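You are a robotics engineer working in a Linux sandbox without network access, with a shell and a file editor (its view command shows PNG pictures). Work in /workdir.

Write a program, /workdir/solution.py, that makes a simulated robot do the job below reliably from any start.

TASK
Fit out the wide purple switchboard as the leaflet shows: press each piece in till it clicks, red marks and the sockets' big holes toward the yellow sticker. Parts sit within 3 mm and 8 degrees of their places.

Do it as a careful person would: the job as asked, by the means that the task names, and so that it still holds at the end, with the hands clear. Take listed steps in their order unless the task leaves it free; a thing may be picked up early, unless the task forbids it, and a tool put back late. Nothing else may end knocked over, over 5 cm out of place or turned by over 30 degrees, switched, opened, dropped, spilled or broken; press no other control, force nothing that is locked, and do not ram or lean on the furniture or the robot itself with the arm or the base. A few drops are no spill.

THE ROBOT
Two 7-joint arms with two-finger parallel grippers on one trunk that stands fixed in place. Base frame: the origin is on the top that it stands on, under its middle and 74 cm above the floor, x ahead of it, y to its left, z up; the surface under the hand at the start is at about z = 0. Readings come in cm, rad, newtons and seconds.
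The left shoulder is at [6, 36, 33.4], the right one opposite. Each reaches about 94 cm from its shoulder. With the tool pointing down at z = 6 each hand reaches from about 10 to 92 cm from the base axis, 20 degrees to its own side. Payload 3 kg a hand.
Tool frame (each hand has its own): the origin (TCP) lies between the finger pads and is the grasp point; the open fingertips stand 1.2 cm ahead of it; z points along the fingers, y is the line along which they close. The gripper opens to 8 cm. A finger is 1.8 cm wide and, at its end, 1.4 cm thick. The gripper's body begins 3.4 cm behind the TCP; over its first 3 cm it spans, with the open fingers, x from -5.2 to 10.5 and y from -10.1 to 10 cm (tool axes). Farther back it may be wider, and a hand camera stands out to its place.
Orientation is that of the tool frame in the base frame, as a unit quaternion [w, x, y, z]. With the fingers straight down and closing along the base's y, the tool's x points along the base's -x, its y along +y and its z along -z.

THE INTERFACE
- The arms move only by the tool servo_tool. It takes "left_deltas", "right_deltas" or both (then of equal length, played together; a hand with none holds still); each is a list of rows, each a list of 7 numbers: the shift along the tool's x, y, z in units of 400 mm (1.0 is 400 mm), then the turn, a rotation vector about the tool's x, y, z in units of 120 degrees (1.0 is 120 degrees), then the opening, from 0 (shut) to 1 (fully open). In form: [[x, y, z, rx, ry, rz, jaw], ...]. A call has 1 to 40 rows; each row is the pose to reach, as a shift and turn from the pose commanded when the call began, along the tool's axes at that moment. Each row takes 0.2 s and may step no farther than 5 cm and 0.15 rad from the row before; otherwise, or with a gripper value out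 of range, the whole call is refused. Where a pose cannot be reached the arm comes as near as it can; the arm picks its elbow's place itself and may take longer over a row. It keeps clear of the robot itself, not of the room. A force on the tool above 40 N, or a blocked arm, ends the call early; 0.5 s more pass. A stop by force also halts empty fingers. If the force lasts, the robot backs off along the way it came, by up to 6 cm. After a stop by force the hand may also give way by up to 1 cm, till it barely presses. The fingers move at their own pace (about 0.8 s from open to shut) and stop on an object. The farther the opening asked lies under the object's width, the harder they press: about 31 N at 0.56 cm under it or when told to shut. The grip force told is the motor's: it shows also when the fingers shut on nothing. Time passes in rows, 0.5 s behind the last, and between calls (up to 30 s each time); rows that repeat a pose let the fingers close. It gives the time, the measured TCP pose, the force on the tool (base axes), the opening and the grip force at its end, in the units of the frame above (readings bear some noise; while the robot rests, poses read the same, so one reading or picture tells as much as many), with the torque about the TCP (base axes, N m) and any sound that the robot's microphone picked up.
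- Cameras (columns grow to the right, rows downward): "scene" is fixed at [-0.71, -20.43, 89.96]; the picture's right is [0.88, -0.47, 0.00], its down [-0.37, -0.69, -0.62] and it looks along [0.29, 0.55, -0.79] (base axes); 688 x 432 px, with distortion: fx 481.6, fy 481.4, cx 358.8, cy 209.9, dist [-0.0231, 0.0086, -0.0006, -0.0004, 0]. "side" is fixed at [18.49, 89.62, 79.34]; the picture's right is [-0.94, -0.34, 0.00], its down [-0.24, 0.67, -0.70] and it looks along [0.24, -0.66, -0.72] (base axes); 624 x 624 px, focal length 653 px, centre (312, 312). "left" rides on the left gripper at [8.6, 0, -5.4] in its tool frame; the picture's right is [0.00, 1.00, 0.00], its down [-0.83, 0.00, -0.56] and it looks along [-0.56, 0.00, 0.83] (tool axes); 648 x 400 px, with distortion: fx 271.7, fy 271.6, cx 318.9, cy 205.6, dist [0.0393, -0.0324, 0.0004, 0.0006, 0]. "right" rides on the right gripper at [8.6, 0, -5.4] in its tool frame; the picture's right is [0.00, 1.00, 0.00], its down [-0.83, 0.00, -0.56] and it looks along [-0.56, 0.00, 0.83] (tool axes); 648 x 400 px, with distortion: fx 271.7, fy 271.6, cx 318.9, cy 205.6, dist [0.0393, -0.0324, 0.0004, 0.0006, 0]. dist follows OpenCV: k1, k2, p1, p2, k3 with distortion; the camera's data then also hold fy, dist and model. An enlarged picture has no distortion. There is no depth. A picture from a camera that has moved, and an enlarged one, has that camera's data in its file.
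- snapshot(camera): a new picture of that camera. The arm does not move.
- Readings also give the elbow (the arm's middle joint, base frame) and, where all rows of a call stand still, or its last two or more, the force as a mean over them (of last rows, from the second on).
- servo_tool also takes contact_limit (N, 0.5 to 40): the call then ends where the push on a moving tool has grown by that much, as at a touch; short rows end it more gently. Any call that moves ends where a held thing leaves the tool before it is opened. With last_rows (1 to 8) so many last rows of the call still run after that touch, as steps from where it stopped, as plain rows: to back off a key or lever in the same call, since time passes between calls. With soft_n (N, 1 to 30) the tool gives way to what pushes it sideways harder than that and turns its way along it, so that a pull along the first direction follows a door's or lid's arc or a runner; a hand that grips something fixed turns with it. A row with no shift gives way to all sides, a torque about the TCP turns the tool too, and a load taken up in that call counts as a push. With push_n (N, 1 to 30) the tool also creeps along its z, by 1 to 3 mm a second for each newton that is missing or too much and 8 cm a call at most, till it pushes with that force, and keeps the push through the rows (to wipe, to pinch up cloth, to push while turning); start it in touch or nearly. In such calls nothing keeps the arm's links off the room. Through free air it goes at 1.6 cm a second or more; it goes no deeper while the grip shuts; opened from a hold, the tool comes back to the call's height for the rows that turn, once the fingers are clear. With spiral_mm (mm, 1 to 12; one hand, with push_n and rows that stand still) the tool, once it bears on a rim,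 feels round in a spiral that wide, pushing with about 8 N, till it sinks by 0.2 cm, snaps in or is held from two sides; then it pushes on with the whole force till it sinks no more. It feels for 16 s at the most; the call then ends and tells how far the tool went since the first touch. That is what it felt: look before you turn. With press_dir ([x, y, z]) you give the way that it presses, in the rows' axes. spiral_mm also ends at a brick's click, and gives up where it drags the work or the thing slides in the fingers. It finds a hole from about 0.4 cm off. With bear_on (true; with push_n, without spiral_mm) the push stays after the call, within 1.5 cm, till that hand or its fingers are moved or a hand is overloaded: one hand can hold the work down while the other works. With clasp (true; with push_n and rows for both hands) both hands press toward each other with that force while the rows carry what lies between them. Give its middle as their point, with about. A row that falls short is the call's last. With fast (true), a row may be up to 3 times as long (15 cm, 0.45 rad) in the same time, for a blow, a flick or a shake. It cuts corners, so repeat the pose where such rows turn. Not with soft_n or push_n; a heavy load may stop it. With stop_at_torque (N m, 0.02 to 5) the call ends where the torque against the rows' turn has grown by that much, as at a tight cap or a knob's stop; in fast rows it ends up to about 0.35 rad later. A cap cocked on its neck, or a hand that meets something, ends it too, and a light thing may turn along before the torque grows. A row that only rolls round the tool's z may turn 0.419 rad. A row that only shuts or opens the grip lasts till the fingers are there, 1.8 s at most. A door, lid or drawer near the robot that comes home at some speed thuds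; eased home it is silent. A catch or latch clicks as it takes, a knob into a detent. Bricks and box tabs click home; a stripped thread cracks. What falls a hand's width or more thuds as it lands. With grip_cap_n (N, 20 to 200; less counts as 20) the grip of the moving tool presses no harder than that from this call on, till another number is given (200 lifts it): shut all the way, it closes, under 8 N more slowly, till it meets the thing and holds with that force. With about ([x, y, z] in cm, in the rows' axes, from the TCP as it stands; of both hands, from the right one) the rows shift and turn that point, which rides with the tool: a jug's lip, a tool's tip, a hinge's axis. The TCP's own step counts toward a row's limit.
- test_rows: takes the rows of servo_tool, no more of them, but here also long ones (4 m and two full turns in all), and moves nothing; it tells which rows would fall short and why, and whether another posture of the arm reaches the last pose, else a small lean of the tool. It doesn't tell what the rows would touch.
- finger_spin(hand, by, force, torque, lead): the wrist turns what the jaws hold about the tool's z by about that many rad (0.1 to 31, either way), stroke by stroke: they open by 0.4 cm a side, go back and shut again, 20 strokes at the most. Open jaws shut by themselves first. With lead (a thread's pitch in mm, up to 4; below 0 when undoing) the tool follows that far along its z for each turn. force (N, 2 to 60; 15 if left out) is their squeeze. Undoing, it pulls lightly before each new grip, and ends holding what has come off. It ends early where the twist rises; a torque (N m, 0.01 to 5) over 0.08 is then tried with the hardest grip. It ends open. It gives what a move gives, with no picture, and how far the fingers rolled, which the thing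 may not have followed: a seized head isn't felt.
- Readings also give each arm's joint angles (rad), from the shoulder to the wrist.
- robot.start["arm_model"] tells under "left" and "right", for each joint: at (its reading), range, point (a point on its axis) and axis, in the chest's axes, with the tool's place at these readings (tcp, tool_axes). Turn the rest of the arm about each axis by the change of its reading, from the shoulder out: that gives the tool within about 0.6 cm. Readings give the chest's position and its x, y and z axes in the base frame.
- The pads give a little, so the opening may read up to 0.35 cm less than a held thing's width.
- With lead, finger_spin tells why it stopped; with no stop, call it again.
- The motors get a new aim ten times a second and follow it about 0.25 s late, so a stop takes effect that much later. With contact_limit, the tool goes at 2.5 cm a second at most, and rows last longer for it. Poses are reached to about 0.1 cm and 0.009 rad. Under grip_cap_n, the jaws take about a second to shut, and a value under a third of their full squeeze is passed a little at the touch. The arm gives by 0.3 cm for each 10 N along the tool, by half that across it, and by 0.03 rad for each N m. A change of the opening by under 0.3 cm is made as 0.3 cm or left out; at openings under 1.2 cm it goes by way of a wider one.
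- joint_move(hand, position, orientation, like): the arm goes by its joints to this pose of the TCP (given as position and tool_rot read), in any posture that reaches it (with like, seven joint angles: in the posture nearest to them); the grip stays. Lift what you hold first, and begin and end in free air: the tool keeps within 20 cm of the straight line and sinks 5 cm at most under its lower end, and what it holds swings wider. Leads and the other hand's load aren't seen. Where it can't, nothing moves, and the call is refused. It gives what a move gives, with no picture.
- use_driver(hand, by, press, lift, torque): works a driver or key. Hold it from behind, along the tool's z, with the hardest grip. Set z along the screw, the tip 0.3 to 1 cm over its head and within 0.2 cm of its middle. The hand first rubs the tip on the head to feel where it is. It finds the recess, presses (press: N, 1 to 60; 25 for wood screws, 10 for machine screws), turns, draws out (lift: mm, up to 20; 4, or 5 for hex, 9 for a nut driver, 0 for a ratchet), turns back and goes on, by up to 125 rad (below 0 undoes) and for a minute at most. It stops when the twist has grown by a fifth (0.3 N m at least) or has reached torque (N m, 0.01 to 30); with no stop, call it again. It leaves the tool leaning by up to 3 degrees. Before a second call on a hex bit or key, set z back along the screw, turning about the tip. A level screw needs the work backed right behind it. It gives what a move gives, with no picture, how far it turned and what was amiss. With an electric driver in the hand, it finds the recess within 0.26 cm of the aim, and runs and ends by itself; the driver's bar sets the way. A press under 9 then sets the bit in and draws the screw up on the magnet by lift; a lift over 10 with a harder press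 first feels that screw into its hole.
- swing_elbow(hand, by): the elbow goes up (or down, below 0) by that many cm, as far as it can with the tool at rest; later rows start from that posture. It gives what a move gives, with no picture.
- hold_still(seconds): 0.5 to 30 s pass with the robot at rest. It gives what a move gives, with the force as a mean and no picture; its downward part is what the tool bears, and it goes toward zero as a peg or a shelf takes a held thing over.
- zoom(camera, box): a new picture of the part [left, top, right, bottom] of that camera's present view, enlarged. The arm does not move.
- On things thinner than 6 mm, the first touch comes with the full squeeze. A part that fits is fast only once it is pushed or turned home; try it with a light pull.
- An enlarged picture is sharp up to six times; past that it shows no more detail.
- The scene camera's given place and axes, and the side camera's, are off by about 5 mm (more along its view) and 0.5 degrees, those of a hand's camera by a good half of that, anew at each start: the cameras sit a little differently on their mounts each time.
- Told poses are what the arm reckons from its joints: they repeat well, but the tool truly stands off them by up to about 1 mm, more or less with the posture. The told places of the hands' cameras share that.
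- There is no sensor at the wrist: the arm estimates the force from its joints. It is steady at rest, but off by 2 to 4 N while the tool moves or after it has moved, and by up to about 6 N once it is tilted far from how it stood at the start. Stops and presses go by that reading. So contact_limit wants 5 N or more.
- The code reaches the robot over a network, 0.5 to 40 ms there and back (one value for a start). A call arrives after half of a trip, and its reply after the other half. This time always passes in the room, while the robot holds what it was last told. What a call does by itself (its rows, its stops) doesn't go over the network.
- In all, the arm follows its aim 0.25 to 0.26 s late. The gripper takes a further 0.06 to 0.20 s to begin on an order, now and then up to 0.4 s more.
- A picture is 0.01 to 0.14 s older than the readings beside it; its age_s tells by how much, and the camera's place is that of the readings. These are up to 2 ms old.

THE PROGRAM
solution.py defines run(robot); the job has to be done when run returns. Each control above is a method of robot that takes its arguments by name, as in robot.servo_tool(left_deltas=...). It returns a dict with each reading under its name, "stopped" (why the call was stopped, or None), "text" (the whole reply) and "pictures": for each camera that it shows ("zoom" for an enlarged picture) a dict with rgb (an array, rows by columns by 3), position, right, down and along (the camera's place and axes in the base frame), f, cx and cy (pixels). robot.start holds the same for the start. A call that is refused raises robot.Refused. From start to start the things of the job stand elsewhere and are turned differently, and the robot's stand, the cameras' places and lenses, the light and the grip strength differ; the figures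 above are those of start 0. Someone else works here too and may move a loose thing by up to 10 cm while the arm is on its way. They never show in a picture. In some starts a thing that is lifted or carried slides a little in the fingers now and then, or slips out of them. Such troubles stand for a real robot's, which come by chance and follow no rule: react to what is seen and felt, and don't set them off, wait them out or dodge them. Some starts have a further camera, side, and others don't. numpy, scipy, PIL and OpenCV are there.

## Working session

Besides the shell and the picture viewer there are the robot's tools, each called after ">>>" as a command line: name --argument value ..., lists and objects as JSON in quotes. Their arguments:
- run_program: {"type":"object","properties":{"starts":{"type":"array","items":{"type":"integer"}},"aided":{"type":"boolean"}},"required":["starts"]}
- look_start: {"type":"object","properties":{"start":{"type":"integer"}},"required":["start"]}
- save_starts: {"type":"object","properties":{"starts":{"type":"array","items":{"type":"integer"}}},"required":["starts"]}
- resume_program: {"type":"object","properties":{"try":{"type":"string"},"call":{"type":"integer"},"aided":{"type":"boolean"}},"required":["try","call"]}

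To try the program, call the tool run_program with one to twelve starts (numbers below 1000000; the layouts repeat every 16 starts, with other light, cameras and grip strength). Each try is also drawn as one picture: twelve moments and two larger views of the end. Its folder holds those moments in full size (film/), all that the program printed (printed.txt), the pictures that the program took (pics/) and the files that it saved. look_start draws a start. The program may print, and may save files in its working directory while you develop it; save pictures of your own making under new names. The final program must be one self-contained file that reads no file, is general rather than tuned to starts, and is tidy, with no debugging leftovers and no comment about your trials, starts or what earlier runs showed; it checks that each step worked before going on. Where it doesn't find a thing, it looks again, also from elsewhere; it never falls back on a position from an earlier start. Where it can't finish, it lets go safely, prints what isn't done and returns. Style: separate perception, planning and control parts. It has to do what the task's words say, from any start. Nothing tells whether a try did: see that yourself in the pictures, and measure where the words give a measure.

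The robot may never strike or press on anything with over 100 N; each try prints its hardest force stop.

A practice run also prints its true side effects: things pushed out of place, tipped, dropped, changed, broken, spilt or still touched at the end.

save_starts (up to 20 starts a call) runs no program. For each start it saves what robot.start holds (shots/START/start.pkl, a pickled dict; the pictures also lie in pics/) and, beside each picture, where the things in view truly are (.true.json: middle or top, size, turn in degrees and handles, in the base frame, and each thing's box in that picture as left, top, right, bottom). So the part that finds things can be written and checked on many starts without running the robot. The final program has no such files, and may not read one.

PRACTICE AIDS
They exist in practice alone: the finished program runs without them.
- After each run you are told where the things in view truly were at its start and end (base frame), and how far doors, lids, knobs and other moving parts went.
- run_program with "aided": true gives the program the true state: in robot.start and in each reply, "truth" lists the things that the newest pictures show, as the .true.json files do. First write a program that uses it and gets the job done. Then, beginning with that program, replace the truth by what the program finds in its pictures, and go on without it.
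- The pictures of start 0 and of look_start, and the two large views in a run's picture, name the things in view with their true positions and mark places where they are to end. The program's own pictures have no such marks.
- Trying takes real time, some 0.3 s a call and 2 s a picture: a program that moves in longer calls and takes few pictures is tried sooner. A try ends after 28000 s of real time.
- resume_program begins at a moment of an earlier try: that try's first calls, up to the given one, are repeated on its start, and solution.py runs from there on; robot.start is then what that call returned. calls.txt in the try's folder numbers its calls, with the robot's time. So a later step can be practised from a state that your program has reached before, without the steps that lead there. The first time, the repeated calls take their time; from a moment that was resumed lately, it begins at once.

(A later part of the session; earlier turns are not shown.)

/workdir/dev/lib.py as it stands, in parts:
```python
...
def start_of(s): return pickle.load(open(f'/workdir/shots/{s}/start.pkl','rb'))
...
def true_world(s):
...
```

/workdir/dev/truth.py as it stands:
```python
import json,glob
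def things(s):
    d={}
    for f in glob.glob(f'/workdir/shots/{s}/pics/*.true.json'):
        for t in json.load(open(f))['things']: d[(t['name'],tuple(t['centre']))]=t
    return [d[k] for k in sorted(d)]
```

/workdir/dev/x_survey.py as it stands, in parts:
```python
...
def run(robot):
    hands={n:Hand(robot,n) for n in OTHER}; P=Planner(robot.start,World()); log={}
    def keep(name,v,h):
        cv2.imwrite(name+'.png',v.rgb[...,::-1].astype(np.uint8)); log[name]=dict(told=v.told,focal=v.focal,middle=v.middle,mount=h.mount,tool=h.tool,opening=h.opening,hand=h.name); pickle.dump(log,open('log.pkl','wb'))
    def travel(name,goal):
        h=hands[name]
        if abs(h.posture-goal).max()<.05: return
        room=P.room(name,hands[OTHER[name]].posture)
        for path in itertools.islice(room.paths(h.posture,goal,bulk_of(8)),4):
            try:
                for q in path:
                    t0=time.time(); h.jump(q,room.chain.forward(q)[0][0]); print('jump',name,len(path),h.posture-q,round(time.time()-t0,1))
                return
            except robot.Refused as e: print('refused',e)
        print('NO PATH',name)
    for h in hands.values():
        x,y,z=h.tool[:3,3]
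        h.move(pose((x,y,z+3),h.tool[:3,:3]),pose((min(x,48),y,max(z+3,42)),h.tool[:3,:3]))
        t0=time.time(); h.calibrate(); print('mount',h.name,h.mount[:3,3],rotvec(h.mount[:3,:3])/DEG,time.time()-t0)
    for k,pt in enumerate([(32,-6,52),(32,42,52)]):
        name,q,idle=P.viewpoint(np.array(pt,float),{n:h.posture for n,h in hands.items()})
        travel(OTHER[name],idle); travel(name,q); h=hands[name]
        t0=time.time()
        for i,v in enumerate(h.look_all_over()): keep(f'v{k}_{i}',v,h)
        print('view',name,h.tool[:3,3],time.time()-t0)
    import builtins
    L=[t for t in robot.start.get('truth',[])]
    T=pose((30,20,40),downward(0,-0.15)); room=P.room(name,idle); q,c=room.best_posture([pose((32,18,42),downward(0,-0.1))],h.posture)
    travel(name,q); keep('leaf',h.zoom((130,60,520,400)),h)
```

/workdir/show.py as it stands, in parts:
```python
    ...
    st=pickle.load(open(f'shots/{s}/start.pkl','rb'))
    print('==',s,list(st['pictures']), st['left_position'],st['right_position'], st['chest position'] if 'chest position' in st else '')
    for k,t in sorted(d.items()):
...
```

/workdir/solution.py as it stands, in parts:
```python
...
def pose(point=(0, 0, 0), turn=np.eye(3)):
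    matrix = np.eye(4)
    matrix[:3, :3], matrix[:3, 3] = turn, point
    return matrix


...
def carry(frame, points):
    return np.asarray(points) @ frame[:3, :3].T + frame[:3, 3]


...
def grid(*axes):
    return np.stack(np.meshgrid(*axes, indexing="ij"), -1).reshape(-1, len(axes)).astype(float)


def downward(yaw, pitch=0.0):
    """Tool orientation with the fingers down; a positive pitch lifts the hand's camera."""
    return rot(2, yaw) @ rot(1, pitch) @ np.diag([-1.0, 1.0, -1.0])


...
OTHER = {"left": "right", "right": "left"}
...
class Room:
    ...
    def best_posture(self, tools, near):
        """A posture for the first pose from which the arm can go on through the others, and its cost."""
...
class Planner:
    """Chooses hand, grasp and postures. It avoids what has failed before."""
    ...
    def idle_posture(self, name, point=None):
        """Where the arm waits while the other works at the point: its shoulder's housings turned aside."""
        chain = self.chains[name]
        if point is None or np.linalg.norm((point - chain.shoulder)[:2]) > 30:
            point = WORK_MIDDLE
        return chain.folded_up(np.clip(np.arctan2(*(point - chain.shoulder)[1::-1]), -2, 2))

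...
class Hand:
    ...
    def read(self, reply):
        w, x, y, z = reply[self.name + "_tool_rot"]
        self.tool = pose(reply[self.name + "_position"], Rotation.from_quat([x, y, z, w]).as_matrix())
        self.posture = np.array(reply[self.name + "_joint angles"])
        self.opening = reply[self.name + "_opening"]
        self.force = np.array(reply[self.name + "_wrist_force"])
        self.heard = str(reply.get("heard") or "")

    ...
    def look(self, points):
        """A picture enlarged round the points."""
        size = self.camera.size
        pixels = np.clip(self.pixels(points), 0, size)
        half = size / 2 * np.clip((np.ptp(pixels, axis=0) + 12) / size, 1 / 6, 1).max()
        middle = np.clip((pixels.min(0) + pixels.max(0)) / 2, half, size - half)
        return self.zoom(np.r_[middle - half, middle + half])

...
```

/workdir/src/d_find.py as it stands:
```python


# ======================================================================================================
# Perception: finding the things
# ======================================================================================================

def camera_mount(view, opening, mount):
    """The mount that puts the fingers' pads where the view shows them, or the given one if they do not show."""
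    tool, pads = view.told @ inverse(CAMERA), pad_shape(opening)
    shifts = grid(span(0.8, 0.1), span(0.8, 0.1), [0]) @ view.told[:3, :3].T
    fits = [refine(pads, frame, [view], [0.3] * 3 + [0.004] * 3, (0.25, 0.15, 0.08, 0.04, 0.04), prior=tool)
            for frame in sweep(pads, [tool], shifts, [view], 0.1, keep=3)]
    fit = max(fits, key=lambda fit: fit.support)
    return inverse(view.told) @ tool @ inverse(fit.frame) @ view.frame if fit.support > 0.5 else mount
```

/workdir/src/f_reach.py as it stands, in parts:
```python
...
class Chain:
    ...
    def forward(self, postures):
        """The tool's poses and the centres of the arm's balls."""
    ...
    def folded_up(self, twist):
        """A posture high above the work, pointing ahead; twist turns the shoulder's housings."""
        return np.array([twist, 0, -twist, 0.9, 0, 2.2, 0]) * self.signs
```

View /tmp/m.png

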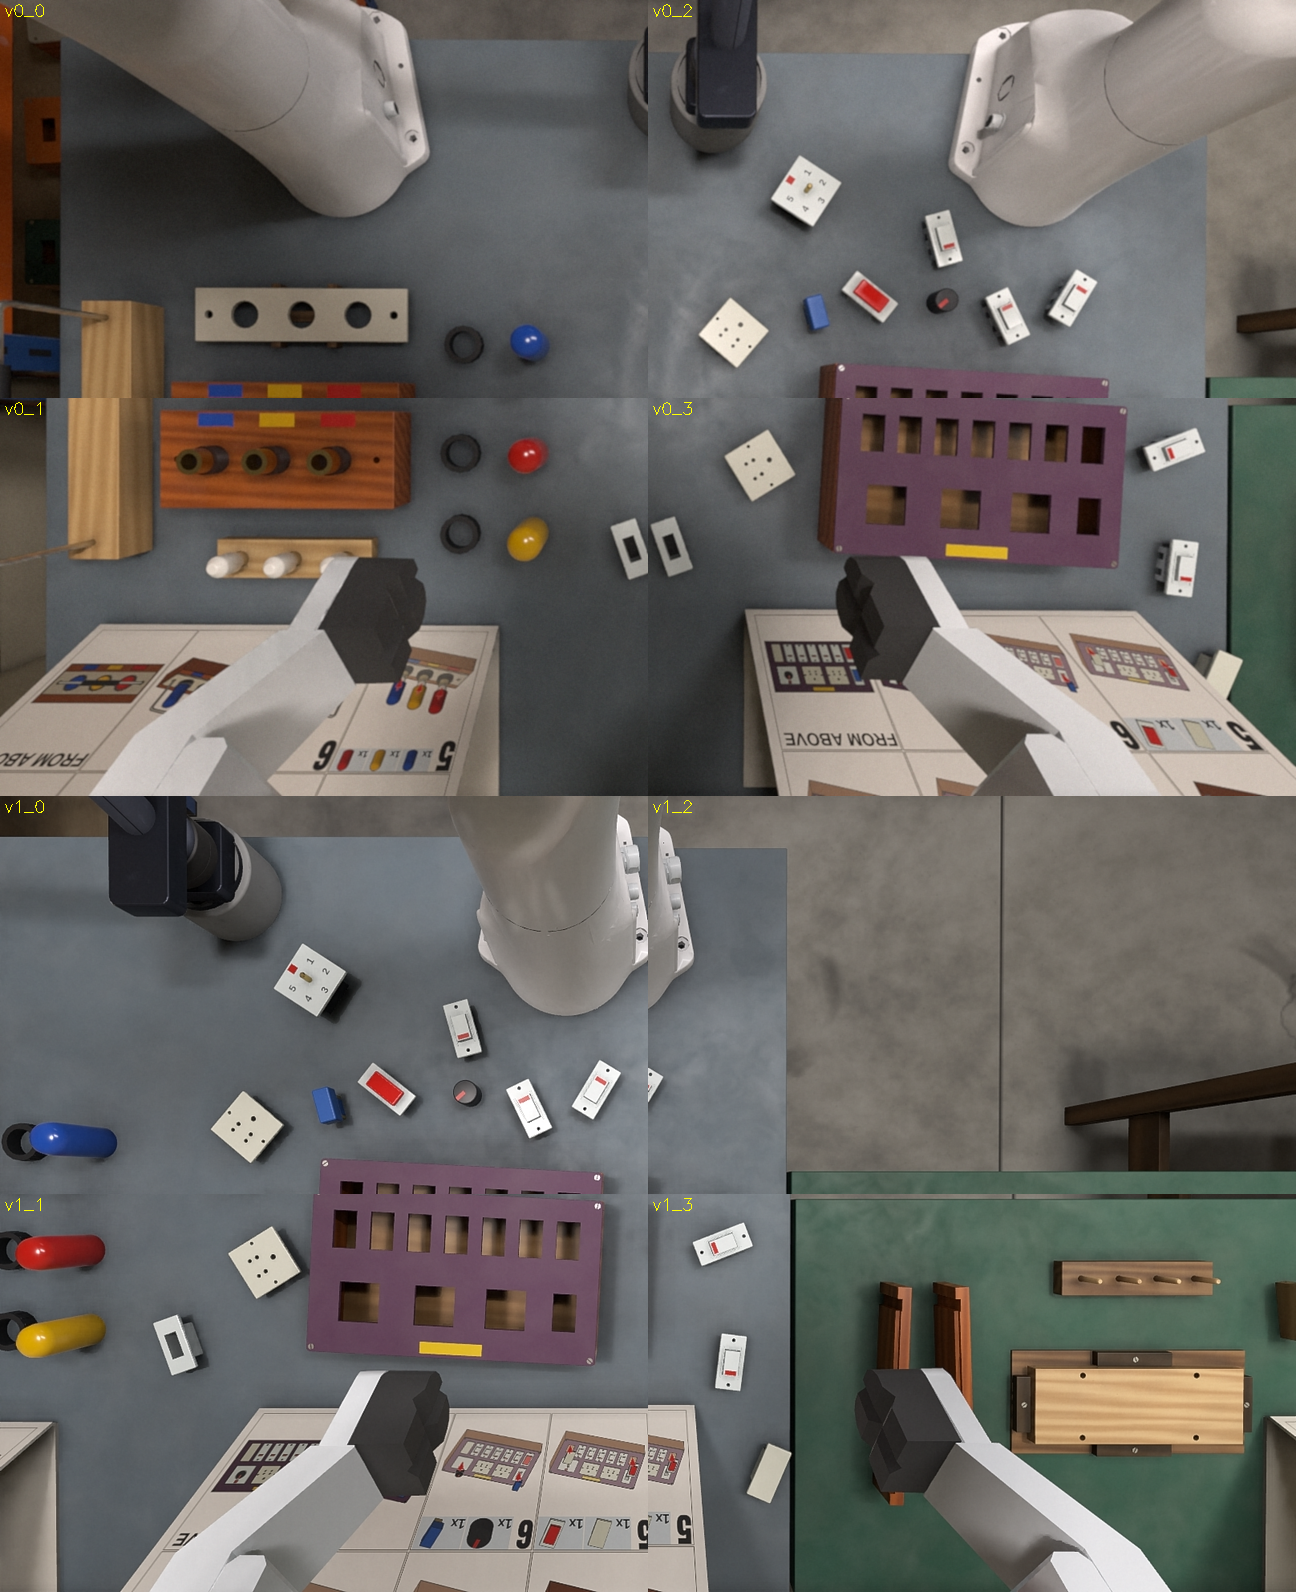

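View /workdir/runs/011_start0/leaf.png

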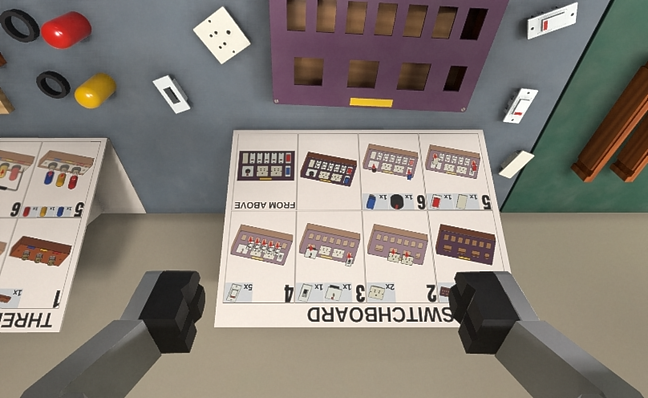

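```bash
cd /workdir; python3 - <<'E'
p='src/f_reach.py'; s=open(p).read()
s=s.replace("np.array([twist, 0, -twist, 0.9, 0, 2.2, 0]) * self.signs","np.array([twist, -0.2, -twist, 1.1, 0, 2.2, 0]) * self.signs")
open(p,'w').write(s)
E
cd dev; python3 - <<'E'
from lib import *
D={}
for s in range(16):
    d=start_of(s); w=true_world(s); D[s]=(list(np.round(d['right_position'],1)),w.leaflets[0].round(3).tolist())
    if s==0:
        P=Planner(d,w)
        for h in OTHER: print(P.chains[h].forward(P.idle_posture(h))[0][0],P.chains[h].signs)
s=open('x_survey.py').read()
s=s[:s.index("    import builtins")]+'''    D=%r
    L=np.array(min(D.values(),key=lambda e:np.linalg.norm(np.array(e[0])-robot.start['right_position']))[1])
    room=P.room(name,idle); q,c=room.best_posture([pose((36,L[1,3]-5,36),downward(0,-0.1))],h.posture)
    travel(name,q); keep('leaf',h.look(carry(L,grid((-21,21),(0,33),[0]))),h); keep('above',h.look(carry(L,grid((10,21),(0,14),[0]))),h)
'''%({k:([float(x) for x in a],b) for k,(a,b) in D.items()},)
open('x_survey.py','w').write(s)
E
cd ..; cat src/*.py dev/x_survey.py > solution.py
```

```text
[[-0.999  0.01  -0.03  45.39 ]
 [ 0.014  0.988 -0.152 41.716]
 [ 0.029 -0.152 -0.988 72.897]
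 [ 0.     0.     0.     1.   ]] [-1.  1. -1.  1. -1.  1. -1.]
[[ -0.999  -0.009  -0.052  46.264]
 [ -0.018   0.986   0.167 -42.172]
 [  0.05    0.168  -0.985  71.958]
 [  0.      0.      0.      1.   ]] [1. 1. 1. 1. 1. 1. 1.]
```

>>> run_program --starts '[16,17,18,19,20,21,22,23]'

```text
start 16: the program ran to its end; ended at 18 s after 19 calls; force stops 0; side effects: none; picture: runs/012_start16/film.png
truly, at the start (base frame, cm): wide purple switchboard middle [37.7, 25.7, 2.5], turned -93.0 degrees; clip-in switch middle [21.5, 39.4, 1.1], turned 59.0 degrees; clip-in switch middle [47.3, 49.3, 1.1], turned -97.0 degrees; clip-in switch middle [23.5, 32.2, 1.1], turned 116.0 degrees; clip-in switch middle [15.0, 25.2, 1.1], turned -74.0 degrees; clip-in switch middle [34.8, 48.4, 1.1], turned -159.0 degrees; clip-in blank middle [59.0, 53.4, 0.9], turned -113.0 degrees; neon indicator middle [21.4, 17.1, 1.1], turned 142.0 degrees; clip-in socket middle [25.5, 2.1, 0.8], turned 50.0 degrees; clip-in socket middle [36.7, 4.8, 0.8], turned 32.0 degrees; fan regulator middle [10.4, 9.7, 2.0], turned 147.0 degrees; fuse holder middle [45.2, -4.4, 0.9], turned 110.0 degrees; regulator knob middle [21.8, 25.5, 0.9], turned -139.0 degrees; blue fuse middle [23.3, 11.0, 1.4], turned -75.0 degrees; switchboard leaflet middle [61.9, 24.5, 13.3], turned -90.0 degrees; long side middle [50.0, 66.0, 2.0], turned -2.0 degrees
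truly, at the end (base frame, cm): wide purple switchboard middle [37.7, 25.7, 2.5], turned -93.0 degrees; clip-in switch middle [21.5, 39.4, 1.1], turned 59.0 degrees; clip-in switch middle [47.3, 49.3, 1.1], turned -97.0 degrees; clip-in switch middle [23.5, 32.2, 1.1], turned 116.0 degrees; clip-in switch middle [15.0, 25.2, 1.1], turned -74.0 degrees; clip-in switch middle [34.8, 48.4, 1.1], turned -159.0 degrees; clip-in blank middle [59.0, 53.4, 0.9], turned -113.0 degrees; neon indicator middle [21.4, 17.1, 1.1], turned 142.0 degrees; clip-in socket middle [25.5, 2.1, 0.8], turned 50.0 degrees; clip-in socket middle [36.7, 4.8, 0.8], turned 32.0 degrees; fan regulator middle [10.4, 9.7, 2.0], turned 147.0 degrees; fuse holder middle [45.2, -4.4, 0.9], turned 110.0 degrees; regulator knob middle [21.8, 25.5, 0.9], turned -139.0 degrees; blue fuse middle [23.3, 11.0, 1.4], turned -75.0 degrees; switchboard leaflet middle [61.9, 24.5, 13.3], turned -90.0 degrees; red lamp dome middle [35.5, -15.0, 2.9], turned -90.0 degrees
mount left [-0.031  0.189  0.098] [0.024 0.025 0.003] 0.6624715328216553
mount right [ 0.092 -0.262 -0.345] [-0.016  0.171  0.318] 0.5872507095336914
jump left 1 [-0.038  0.008  0.026  0.     0.007  0.001 -0.009] 1.3
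jump right 1 [ 0.    -0.006 -0.003  0.004  0.004 -0.002 -0.002] 1.1
view right [36.023 -5.995 42.638] 1.9303760528564453
jump right 1 [-0.079  0.025  0.037 -0.004  0.033  0.003 -0.023] 1.4
jump left 1 [ 0.014 -0.001 -0.011  0.    -0.002  0.001  0.001] 1.3
view left [36.072 42.023 42.717] 1.8823435306549072
jump left 1 [ 0.006 -0.    -0.005  0.001 -0.004 -0.002  0.003] 1.0

start 17: the program ran to its end; ended at 16 s after 19 calls; force stops 0; side effects: none; picture: runs/012_start17/film.png
truly, at the start (base frame, cm): wide purple switchboard middle [33.3, 8.8, 2.5], turned -86.0 degrees; clip-in switch middle [18.8, 10.2, 1.1], turned 53.0 degrees; clip-in switch middle [28.7, 35.7, 1.1], turned -10.0 degrees; clip-in switch middle [36.5, 30.3, 1.1], turned -104.0 degrees; clip-in switch middle [38.2, 39.3, 1.1], turned -50.0 degrees; clip-in switch middle [16.5, 18.2, 1.1], turned 76.0 degrees; clip-in blank middle [55.1, 32.7, 0.9], turned -150.0 degrees; neon indicator middle [17.4, 2.0, 1.1], turned 52.0 degrees; clip-in socket middle [22.2, -11.8, 0.8], turned -69.0 degrees; clip-in socket middle [30.3, -12.1, 0.8], turned -87.0 degrees; fan regulator middle [39.7, -12.2, 2.0], turned -164.0 degrees; fuse holder middle [41.2, -22.2, 0.9], turned 45.0 degrees; regulator knob middle [16.7, 24.1, 0.9], turned 169.0 degrees; blue fuse middle [7.6, 11.1, 1.4], turned -140.0 degrees; switchboard leaflet middle [54.9, 6.3, 13.3], turned -89.0 degrees; long side middle [45.0, 51.0, 2.0], turned -2.0 degrees
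truly, at the end (base frame, cm): wide purple switchboard middle [33.3, 8.8, 2.5], turned -86.0 degrees; clip-in switch middle [18.8, 10.2, 1.1], turned 53.0 degrees; clip-in switch middle [28.7, 35.7, 1.1], turned -10.0 degrees; clip-in switch middle [36.5, 30.3, 1.1], turned -104.0 degrees; clip-in switch middle [38.2, 39.3, 1.1], turned -50.0 degrees; clip-in switch middle [16.5, 18.2, 1.1], turned 76.0 degrees; clip-in blank middle [55.1, 32.7, 0.9], turned -150.0 degrees; neon indicator middle [17.4, 2.0, 1.1], turned 52.0 degrees; clip-in socket middle [22.2, -11.8, 0.8], turned -69.0 degrees; clip-in socket middle [30.3, -12.1, 0.8], turned -87.0 degrees; fan regulator middle [39.7, -12.2, 2.0], turned -164.0 degrees; fuse holder middle [41.2, -22.2, 0.9], turned 45.0 degrees; regulator knob middle [16.7, 24.1, 0.9], turned 169.0 degrees; blue fuse middle [7.6, 11.1, 1.4], turned -140.0 degrees; switchboard leaflet middle [54.9, 6.3, 13.3], turned -89.0 degrees
mount left [-0.021 -0.024 -0.344] [0.014 0.102 0.048] 0.6185545921325684
mount right [ 0.186  0.1   -0.122] [-0.035  0.029  0.044] 0.5960626602172852
jump left 1 [-0.02  -0.002  0.02   0.007 -0.002 -0.004  0.   ] 1.7
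jump right 1 [ 0.011  0.003 -0.009  0.    -0.003 -0.001  0.002] 1.4
view right [36.14  -6.047 42.575] 2.6656992435455322
jump right 1 [-0.059  0.01   0.04   0.007  0.012 -0.004 -0.012] 1.8
jump left 1 [ 0.01   0.002 -0.009 -0.002 -0.002  0.002  0.002] 2.0
view left [36.103 42.004 42.732] 2.3677148818969727
jump left 1 [ 0.011  0.001 -0.01  -0.002 -0.012  0.005  0.007] 0.9

start 18: the program ran to its end; ended at 18 s after 19 calls; force stops 0; side effects: none; picture: runs/012_start18/film.png
truly, at the start (base frame, cm): wide purple switchboard middle [36.5, 34.5, 2.5], turned -90.0 degrees; clip-in switch middle [44.0, 54.4, 1.1], turned 28.0 degrees; clip-in switch middle [21.5, 52.8, 1.1], turned -78.0 degrees; clip-in switch middle [17.2, 59.2, 1.1], turned -71.0 degrees; clip-in switch middle [47.8, 39.9, 1.1], turned 7.0 degrees; clip-in switch middle [35.7, 59.9, 1.1], turned 131.0 degrees; clip-in blank middle [47.5, 62.4, 0.9], turned 97.0 degrees; neon indicator middle [17.4, 9.3, 1.1], turned -173.0 degrees; clip-in socket middle [22.1, 35.4, 0.8], turned -174.0 degrees; clip-in socket middle [33.3, 11.8, 0.8], turned -154.0 degrees; fan regulator middle [44.3, 12.4, 2.0], turned 123.0 degrees; fuse holder middle [14.0, 21.3, 0.9], turned 159.0 degrees; regulator knob middle [20.8, 28.3, 0.9], turned 120.0 degrees; blue fuse middle [24.6, 47.5, 1.4], turned 1.0 degrees; yellow lamp dome middle [44.0, -5.0, 2.9], turned -90.0 degrees; switchboard leaflet middle [62.2, 34.0, 13.3], turned -90.0 degrees
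truly, at the end (base frame, cm): wide purple switchboard middle [36.5, 34.5, 2.5], turned -90.0 degrees; clip-in switch middle [44.0, 54.4, 1.1], turned 28.0 degrees; clip-in switch middle [21.5, 52.8, 1.1], turned -78.0 degrees; clip-in switch middle [17.2, 59.2, 1.1], turned -71.0 degrees; clip-in switch middle [47.8, 39.9, 1.1], turned 7.0 degrees; clip-in switch middle [35.7, 59.9, 1.1], turned 131.0 degrees; clip-in blank middle [47.5, 62.4, 0.9], turned 97.0 degrees; neon indicator middle [17.4, 9.3, 1.1], turned -173.0 degrees; clip-in socket middle [22.1, 35.4, 0.8], turned -174.0 degrees; clip-in socket middle [33.3, 11.8, 0.8], turned -154.0 degrees; fan regulator middle [44.3, 12.4, 2.0], turned 123.0 degrees; fuse holder middle [14.0, 21.3, 0.9], turned 159.0 degrees; regulator knob middle [20.8, 28.3, 0.9], turned 120.0 degrees; blue fuse middle [24.6, 47.5, 1.4], turned 1.0 degrees; switchboard leaflet middle [62.2, 34.0, 13.3], turned -90.0 degrees; red lamp dome middle [35.5, -5.0, 2.9], turned -90.0 degrees
mount left [-0.184  0.252  0.008] [ 0.007 -0.008  0.055] 0.6509768962860107
mount right [ 0.605 -0.768 -0.133] [-0.003  0.114  0.245] 0.5658557415008545
jump left 1 [-0.021  0.01   0.007 -0.006  0.012  0.004 -0.007] 1.8
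jump right 1 [-0.056 -0.014  0.051  0.001  0.008  0.001 -0.012] 1.1
view right [36.086 -5.989 42.613] 1.852783441543579
jump right 1 [-0.071  0.018  0.036  0.     0.028 -0.001 -0.019] 1.6
jump left 1 [ 0.008  0.002 -0.007  0.    -0.004  0.002  0.001] 1.3
view left [36.103 42.051 42.693] 2.0479135513305664
jump left 1 [-0.006  0.003  0.008 -0.003  0.002  0.005  0.003] 0.9

start 19: the program ran to its end; ended at 17 s after 19 calls; force stops 0; side effects: none; picture: runs/012_start19/film.png
truly, at the start (base frame, cm): wide purple switchboard middle [35.8, 13.2, 2.5], turned -89.0 degrees; clip-in switch middle [17.4, 20.2, 1.1], turned -79.0 degrees; clip-in switch middle [17.0, 13.4, 1.1], turned 118.0 degrees; clip-in switch middle [47.7, 6.9, 1.1], turned -178.0 degrees; clip-in switch middle [39.6, 32.5, 1.1], turned -18.0 degrees; clip-in switch middle [20.0, 26.9, 1.1], turned -160.0 degrees; clip-in blank middle [54.3, 42.6, 0.9], turned 32.0 degrees; neon indicator middle [27.9, -5.4, 1.1], turned -93.0 degrees; clip-in socket middle [53.4, -15.2, 0.8], turned 55.0 degrees; clip-in socket middle [24.8, -12.5, 0.8], turned 1.0 degrees; fan regulator middle [39.7, -10.4, 2.0], turned 93.0 degrees; fuse holder middle [12.7, 1.0, 0.9], turned 117.0 degrees; regulator knob middle [47.0, -1.9, 0.9], turned 80.0 degrees; blue fuse middle [24.1, 10.2, 1.4], turned 147.0 degrees; switchboard leaflet middle [61.9, 14.5, 13.3], turned -90.0 degrees; long side middle [50.0, 56.0, 2.0], turned -2.0 degrees
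truly, at the end (base frame, cm): wide purple switchboard middle [35.8, 13.2, 2.5], turned -89.0 degrees; clip-in switch middle [17.4, 20.2, 1.1], turned -79.0 degrees; clip-in switch middle [17.0, 13.4, 1.1], turned 118.0 degrees; clip-in switch middle [47.7, 6.9, 1.1], turned -178.0 degrees; clip-in switch middle [39.6, 32.5, 1.1], turned -18.0 degrees; clip-in switch middle [20.0, 26.9, 1.1], turned -160.0 degrees; clip-in blank middle [54.3, 42.6, 0.9], turned 32.0 degrees; neon indicator middle [27.9, -5.4, 1.1], turned -93.0 degrees; clip-in socket middle [53.4, -15.2, 0.8], turned 55.0 degrees; clip-in socket middle [24.8, -12.5, 0.8], turned 1.0 degrees; fan regulator middle [39.7, -10.4, 2.0], turned 93.0 degrees; fuse holder middle [12.7, 1.0, 0.9], turned 117.0 degrees; regulator knob middle [47.0, -1.9, 0.9], turned 80.0 degrees; blue fuse middle [24.1, 10.2, 1.4], turned 147.0 degrees; switchboard leaflet middle [61.9, 14.5, 13.3], turned -90.0 degrees; red lamp dome middle [35.5, -25.0, 2.9], turned -90.0 degrees
mount left [-0.137 -0.238 -0.17 ] [-0.021 -0.025  0.106] 0.6463096141815186
mount right [0.224 0.1   0.255] [0.004 0.075 0.103] 0.6077361106872559
jump left 1 [-0.017 -0.001  0.017  0.005 -0.002 -0.003 -0.002] 1.1
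jump right 1 [ 0.016  0.    -0.015  0.002 -0.003 -0.004  0.   ] 1.1
view right [36.047 -5.978 42.643] 2.3139216899871826
jump right 1 [-0.074  0.02   0.043  0.001  0.023 -0.001 -0.021] 2.2
jump left 1 [ 0.007 -0.003 -0.006  0.003 -0.004 -0.003  0.001] 1.6
view left [36.081 42.058 42.704] 2.357239246368408
jump left 1 [-0.017  0.     0.017 -0.003  0.005  0.004 -0.002] 1.1

start 20: the program ran to its end; ended at 17 s after 19 calls; force stops 0; side effects: none; picture: runs/012_start20/film.png
truly, at the start (base frame, cm): wide purple switchboard middle [31.5, 9.5, 2.5], turned -90.0 degrees; clip-in switch middle [3.2, 23.2, 1.1], turned -168.0 degrees; clip-in switch middle [50.0, 36.6, 1.1], turned -63.0 degrees; clip-in switch middle [42.7, 24.4, 1.1], turned -173.0 degrees; clip-in switch middle [10.0, 17.3, 1.1], turned -171.0 degrees; clip-in switch middle [24.7, 34.3, 1.1], turned -142.0 degrees; clip-in blank middle [33.3, 33.2, 0.9], turned -75.0 degrees; neon indicator middle [44.9, -20.3, 1.1], turned -105.0 degrees; clip-in socket middle [14.4, -14.1, 0.8], turned 138.0 degrees; clip-in socket middle [27.4, -11.4, 0.8], turned -15.0 degrees; fan regulator middle [40.4, -10.0, 2.0], turned -105.0 degrees; fuse holder middle [30.5, -20.0, 0.9], turned 54.0 degrees; regulator knob middle [14.7, 7.1, 0.9], turned 34.0 degrees; blue fuse middle [20.2, 1.9, 1.4], turned 31.0 degrees; switchboard leaflet middle [56.9, 9.5, 13.3], turned -90.0 degrees; long side middle [45.0, 51.0, 2.0], turned -2.0 degrees
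truly, at the end (base frame, cm): wide purple switchboard middle [31.5, 9.5, 2.5], turned -90.0 degrees; clip-in switch middle [3.2, 23.2, 1.1], turned -168.0 degrees; clip-in switch middle [50.0, 36.6, 1.1], turned -63.0 degrees; clip-in switch middle [42.7, 24.4, 1.1], turned -173.0 degrees; clip-in switch middle [10.0, 17.3, 1.1], turned -171.0 degrees; clip-in switch middle [24.7, 34.3, 1.1], turned -142.0 degrees; clip-in blank middle [33.3, 33.2, 0.9], turned -75.0 degrees; neon indicator middle [44.9, -20.3, 1.1], turned -105.0 degrees; clip-in socket middle [14.4, -14.1, 0.8], turned 138.0 degrees; clip-in socket middle [27.4, -11.4, 0.8], turned -15.0 degrees; fan regulator middle [40.4, -10.0, 2.0], turned -105.0 degrees; fuse holder middle [30.5, -20.0, 0.9], turned 54.0 degrees; regulator knob middle [14.7, 7.1, 0.9], turned 34.0 degrees; blue fuse middle [20.2, 1.9, 1.4], turned 31.0 degrees; switchboard leaflet middle [56.9, 9.5, 13.3], turned -90.0 degrees
mount left [ 0.075  0.107 -0.525] [0.048 0.032 0.147] 0.5887172222137451
mount right [ 0.391 -0.119 -0.   ] [0.038 0.017 0.052] 0.5966050624847412
jump left 1 [-0.004  0.003 -0.    -0.002  0.     0.003  0.   ] 1.3
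jump right 1 [ 0.017  0.001 -0.017  0.002 -0.001 -0.001  0.004] 1.0
view right [36.054 -6.055 42.635] 1.7705330848693848
jump right 1 [-0.079  0.024  0.043  0.     0.026  0.001 -0.023] 1.6
jump left 1 [ 0.007 -0.002 -0.005  0.002 -0.001 -0.001  0.001] 1.2
view left [35.998 41.993 42.695] 1.8944756984710693
jump left 1 [-0.016 -0.002  0.015 -0.004  0.003  0.007  0.001] 1.0

start 21: the program ran to its end; ended at 17 s after 19 calls; force stops 0; side effects: none; picture: runs/012_start21/film.png
truly, at the start (base frame, cm): wide purple switchboard middle [36.5, 19.5, 2.5], turned -90.0 degrees; clip-in switch middle [23.7, 12.1, 1.1], turned -16.0 degrees; clip-in switch middle [29.9, 41.2, 1.1], turned 113.0 degrees; clip-in switch middle [38.0, 38.2, 1.1], turned 85.0 degrees; clip-in switch middle [44.6, 46.5, 1.1], turned 21.0 degrees; clip-in switch middle [22.1, 43.9, 1.1], turned 47.0 degrees; clip-in blank middle [37.8, 44.7, 0.9], turned 153.0 degrees; neon indicator middle [39.3, 1.2, 1.1], turned -66.0 degrees; clip-in socket middle [28.0, -9.0, 0.8], turned 71.0 degrees; clip-in socket middle [15.4, -0.7, 0.8], turned -59.0 degrees; fan regulator middle [27.5, 0.8, 2.0], turned -86.0 degrees; fuse holder middle [39.7, -8.7, 0.9], turned -80.0 degrees; regulator knob middle [16.9, 12.1, 0.9], turned 99.0 degrees; blue fuse middle [15.4, 27.3, 1.4], turned -33.0 degrees; switchboard leaflet middle [60.1, 19.5, 13.3], turned -87.0 degrees; long side middle [50.0, 61.0, 2.0], turned -2.0 degrees
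truly, at the end (base frame, cm): wide purple switchboard middle [36.5, 19.5, 2.5], turned -90.0 degrees; clip-in switch middle [23.7, 12.1, 1.1], turned -16.0 degrees; clip-in switch middle [29.9, 41.2, 1.1], turned 113.0 degrees; clip-in switch middle [38.0, 38.2, 1.1], turned 85.0 degrees; clip-in switch middle [44.6, 46.5, 1.1], turned 21.0 degrees; clip-in switch middle [22.1, 43.9, 1.1], turned 47.0 degrees; clip-in blank middle [37.8, 44.7, 0.9], turned 153.0 degrees; neon indicator middle [39.3, 1.2, 1.1], turned -66.0 degrees; clip-in socket middle [28.0, -9.0, 0.8], turned 71.0 degrees; clip-in socket middle [15.4, -0.7, 0.8], turned -59.0 degrees; fan regulator middle [27.5, 0.8, 2.0], turned -86.0 degrees; fuse holder middle [39.7, -8.7, 0.9], turned -80.0 degrees; regulator knob middle [16.9, 12.1, 0.9], turned 99.0 degrees; blue fuse middle [15.4, 27.3, 1.4], turned -33.0 degrees; switchboard leaflet middle [60.1, 19.5, 13.3], turned -87.0 degrees
mount left [-0.002  0.29  -0.158] [ 0.034 -0.074 -0.164] 0.5986893177032471
mount right [ 0.075 -0.032 -0.406] [-0.009  0.088  0.138] 0.567080020904541
jump left 1 [-0.02  -0.002  0.018  0.007  0.002 -0.006  0.   ] 1.4
jump right 1 [ 0.011  0.001 -0.009 -0.001 -0.003 -0.002  0.004] 1.5
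view right [36.091 -6.043 42.656] 2.2518160343170166
jump right 1 [-0.064  0.013  0.041  0.005  0.017 -0.004 -0.016] 1.7
jump left 1 [ 0.007 -0.    -0.007  0.001 -0.002 -0.001 -0.003] 1.4
view left [36.051 42.053 42.686] 2.272650718688965
jump left 1 [-0.006  0.001  0.006 -0.     0.005  0.003 -0.001] 1.1

start 22: the program ran to its end; ended at 18 s after 19 calls; force stops 0; side effects: none; picture: runs/012_start22/film.png
truly, at the start (base frame, cm): wide purple switchboard middle [37.7, 24.7, 2.5], turned -91.0 degrees; clip-in switch middle [16.2, 46.5, 1.1], turned -107.0 degrees; clip-in switch middle [42.2, 45.7, 1.1], turned 106.0 degrees; clip-in switch middle [10.5, 22.4, 1.1], turned -152.0 degrees; clip-in switch middle [59.8, 52.1, 1.1], turned -142.0 degrees; clip-in switch middle [20.8, 54.0, 1.1], turned 19.0 degrees; clip-in blank middle [21.0, 30.3, 0.9], turned -112.0 degrees; neon indicator middle [11.1, 4.6, 1.1], turned 130.0 degrees; clip-in socket middle [26.5, 4.8, 0.8], turned 8.0 degrees; clip-in socket middle [41.6, 5.2, 0.8], turned -96.0 degrees; fan regulator middle [43.9, -3.3, 2.0], turned 77.0 degrees; fuse holder middle [32.4, -3.4, 0.9], turned 13.0 degrees; regulator knob middle [16.6, 19.5, 0.9], turned -110.0 degrees; blue fuse middle [22.4, 17.8, 1.4], turned 35.0 degrees; switchboard leaflet middle [61.9, 24.5, 13.3], turned -90.0 degrees; long side middle [50.0, 66.0, 2.0], turned -2.0 degrees
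truly, at the end (base frame, cm): wide purple switchboard middle [37.7, 24.7, 2.5], turned -91.0 degrees; clip-in switch middle [16.2, 46.5, 1.1], turned -107.0 degrees; clip-in switch middle [42.2, 45.7, 1.1], turned 106.0 degrees; clip-in switch middle [10.5, 22.4, 1.1], turned -152.0 degrees; clip-in switch middle [59.8, 52.1, 1.1], turned -142.0 degrees; clip-in switch middle [20.8, 54.0, 1.1], turned 19.0 degrees; clip-in blank middle [21.0, 30.3, 0.9], turned -112.0 degrees; neon indicator middle [11.1, 4.6, 1.1], turned 130.0 degrees; clip-in socket middle [26.5, 4.8, 0.8], turned 8.0 degrees; clip-in socket middle [41.6, 5.2, 0.8], turned -96.0 degrees; fan regulator middle [43.9, -3.3, 2.0], turned 77.0 degrees; fuse holder middle [32.4, -3.4, 0.9], turned 13.0 degrees; regulator knob middle [16.6, 19.5, 0.9], turned -110.0 degrees; blue fuse middle [22.4, 17.8, 1.4], turned 35.0 degrees; switchboard leaflet middle [61.9, 24.5, 13.3], turned -90.0 degrees; red lamp dome middle [35.5, -15.0, 2.9], turned -90.0 degrees
mount left [-0.218 -0.012  0.175] [ 0.034 -0.121 -0.22 ] 0.7136688232421875
mount right [-0.068 -0.049  0.281] [ 0.029  0.002 -0.04 ] 0.5699176788330078
jump left 1 [-0.02   0.008  0.009 -0.004  0.007  0.003 -0.009] 1.6
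jump right 1 [ 0.007  0.003 -0.008 -0.    -0.001  0.001  0.002] 1.5
view right [36.106 -6.032 42.615] 2.5846433639526367
jump right 1 [-0.077  0.022  0.039  0.     0.03   0.003 -0.024] 2.1
jump left 1 [ 0.012 -0.002 -0.009  0.002 -0.004  0.     0.006] 1.8
view left [36.058 41.964 42.684] 2.3544716835021973
jump left 1 [-0.03  -0.001  0.028 -0.001  0.014  0.004 -0.013] 0.9

start 23: the program ran to its end; ended at 17 s after 19 calls; force stops 0; side effects: none; picture: runs/012_start23/film.png
truly, at the start (base frame, cm): wide purple switchboard middle [34.7, 13.4, 2.5], turned -91.0 degrees; clip-in switch middle [28.3, 32.8, 1.1], turned 170.0 degrees; clip-in switch middle [19.8, 12.9, 1.1], turned -98.0 degrees; clip-in switch middle [42.1, 32.5, 1.1], turned -167.0 degrees; clip-in switch middle [21.9, 27.8, 1.1], turned -177.0 degrees; clip-in switch middle [25.1, 42.0, 1.1], turned -85.0 degrees; clip-in blank middle [41.4, 39.7, 0.9], turned 85.0 degrees; neon indicator middle [20.3, -1.2, 1.1], turned 133.0 degrees; clip-in socket middle [17.8, -10.1, 0.8], turned -53.0 degrees; clip-in socket middle [33.9, -11.4, 0.8], turned -86.0 degrees; fan regulator middle [52.0, -17.6, 2.0], turned -51.0 degrees; fuse holder middle [44.3, -5.1, 0.9], turned 106.0 degrees; regulator knob middle [14.2, -18.6, 0.9], turned -123.0 degrees; blue fuse middle [47.3, 19.1, 1.4], turned 154.0 degrees; long side middle [50.0, 56.0, 2.0], turned -2.0 degrees; switchboard leaflet middle [61.9, 14.5, 13.3], turned -90.0 degrees
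truly, at the end (base frame, cm): wide purple switchboard middle [34.7, 13.4, 2.5], turned -91.0 degrees; clip-in switch middle [28.3, 32.8, 1.1], turned 170.0 degrees; clip-in switch middle [19.8, 12.9, 1.1], turned -98.0 degrees; clip-in switch middle [42.1, 32.5, 1.1], turned -167.0 degrees; clip-in switch middle [21.9, 27.8, 1.1], turned -177.0 degrees; clip-in switch middle [25.1, 42.0, 1.1], turned -85.0 degrees; clip-in blank middle [41.4, 39.7, 0.9], turned 85.0 degrees; neon indicator middle [20.3, -1.2, 1.1], turned 133.0 degrees; clip-in socket middle [17.8, -10.1, 0.8], turned -53.0 degrees; clip-in socket middle [33.9, -11.4, 0.8], turned -86.0 degrees; fan regulator middle [52.0, -17.6, 2.0], turned -51.0 degrees; fuse holder middle [44.3, -5.1, 0.9], turned 106.0 degrees; regulator knob middle [14.2, -18.6, 0.9], turned -123.0 degrees; blue fuse middle [47.3, 19.1, 1.4], turned 154.0 degrees; switchboard leaflet middle [61.9, 14.5, 13.3], turned -90.0 degrees; red lamp dome middle [35.5, -25.0, 2.9], turned -90.0 degrees
mount left [-0.079 -0.014 -0.17 ] [-0.011 -0.026 -0.047] 0.6739685535430908
mount right [-0.129  0.06   0.272] [ 0.002 -0.071 -0.046] 0.523015022277832
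jump left 1 [-0.023  0.001  0.018  0.003  0.007 -0.006 -0.003] 1.2
jump right 1 [ 0.025  0.007 -0.022 -0.001 -0.003 -0.001  0.007] 1.1
view right [36.09  -6.001 42.628] 1.8977015018463135
jump right 1 [-0.077  0.024  0.041  0.     0.026  0.001 -0.028] 1.6
jump left 1 [ 0.007  0.    -0.006 -0.    -0.001  0.002 -0.001] 1.4
view left [36.037 41.967 42.705] 1.9515480995178223
jump left 1 [-0.004 -0.001  0.003  0.     0.003  0.001 -0.006] 0.8
```

```bash
cd /workdir; sed -i "s/; print('jump',name,len(path),h.posture-q,round(time.time()-t0,1))//; s/^        print('view'.*//" dev/x_survey.py; sed -i 's/span(0.8, 0.1), span(0.8, 0.1)/span(1.2, 0.1), span(1.2, 0.1)/' src/d_find.py; cat src/*.py dev/x_survey.py > solution.py
```

```text
(no output)
```

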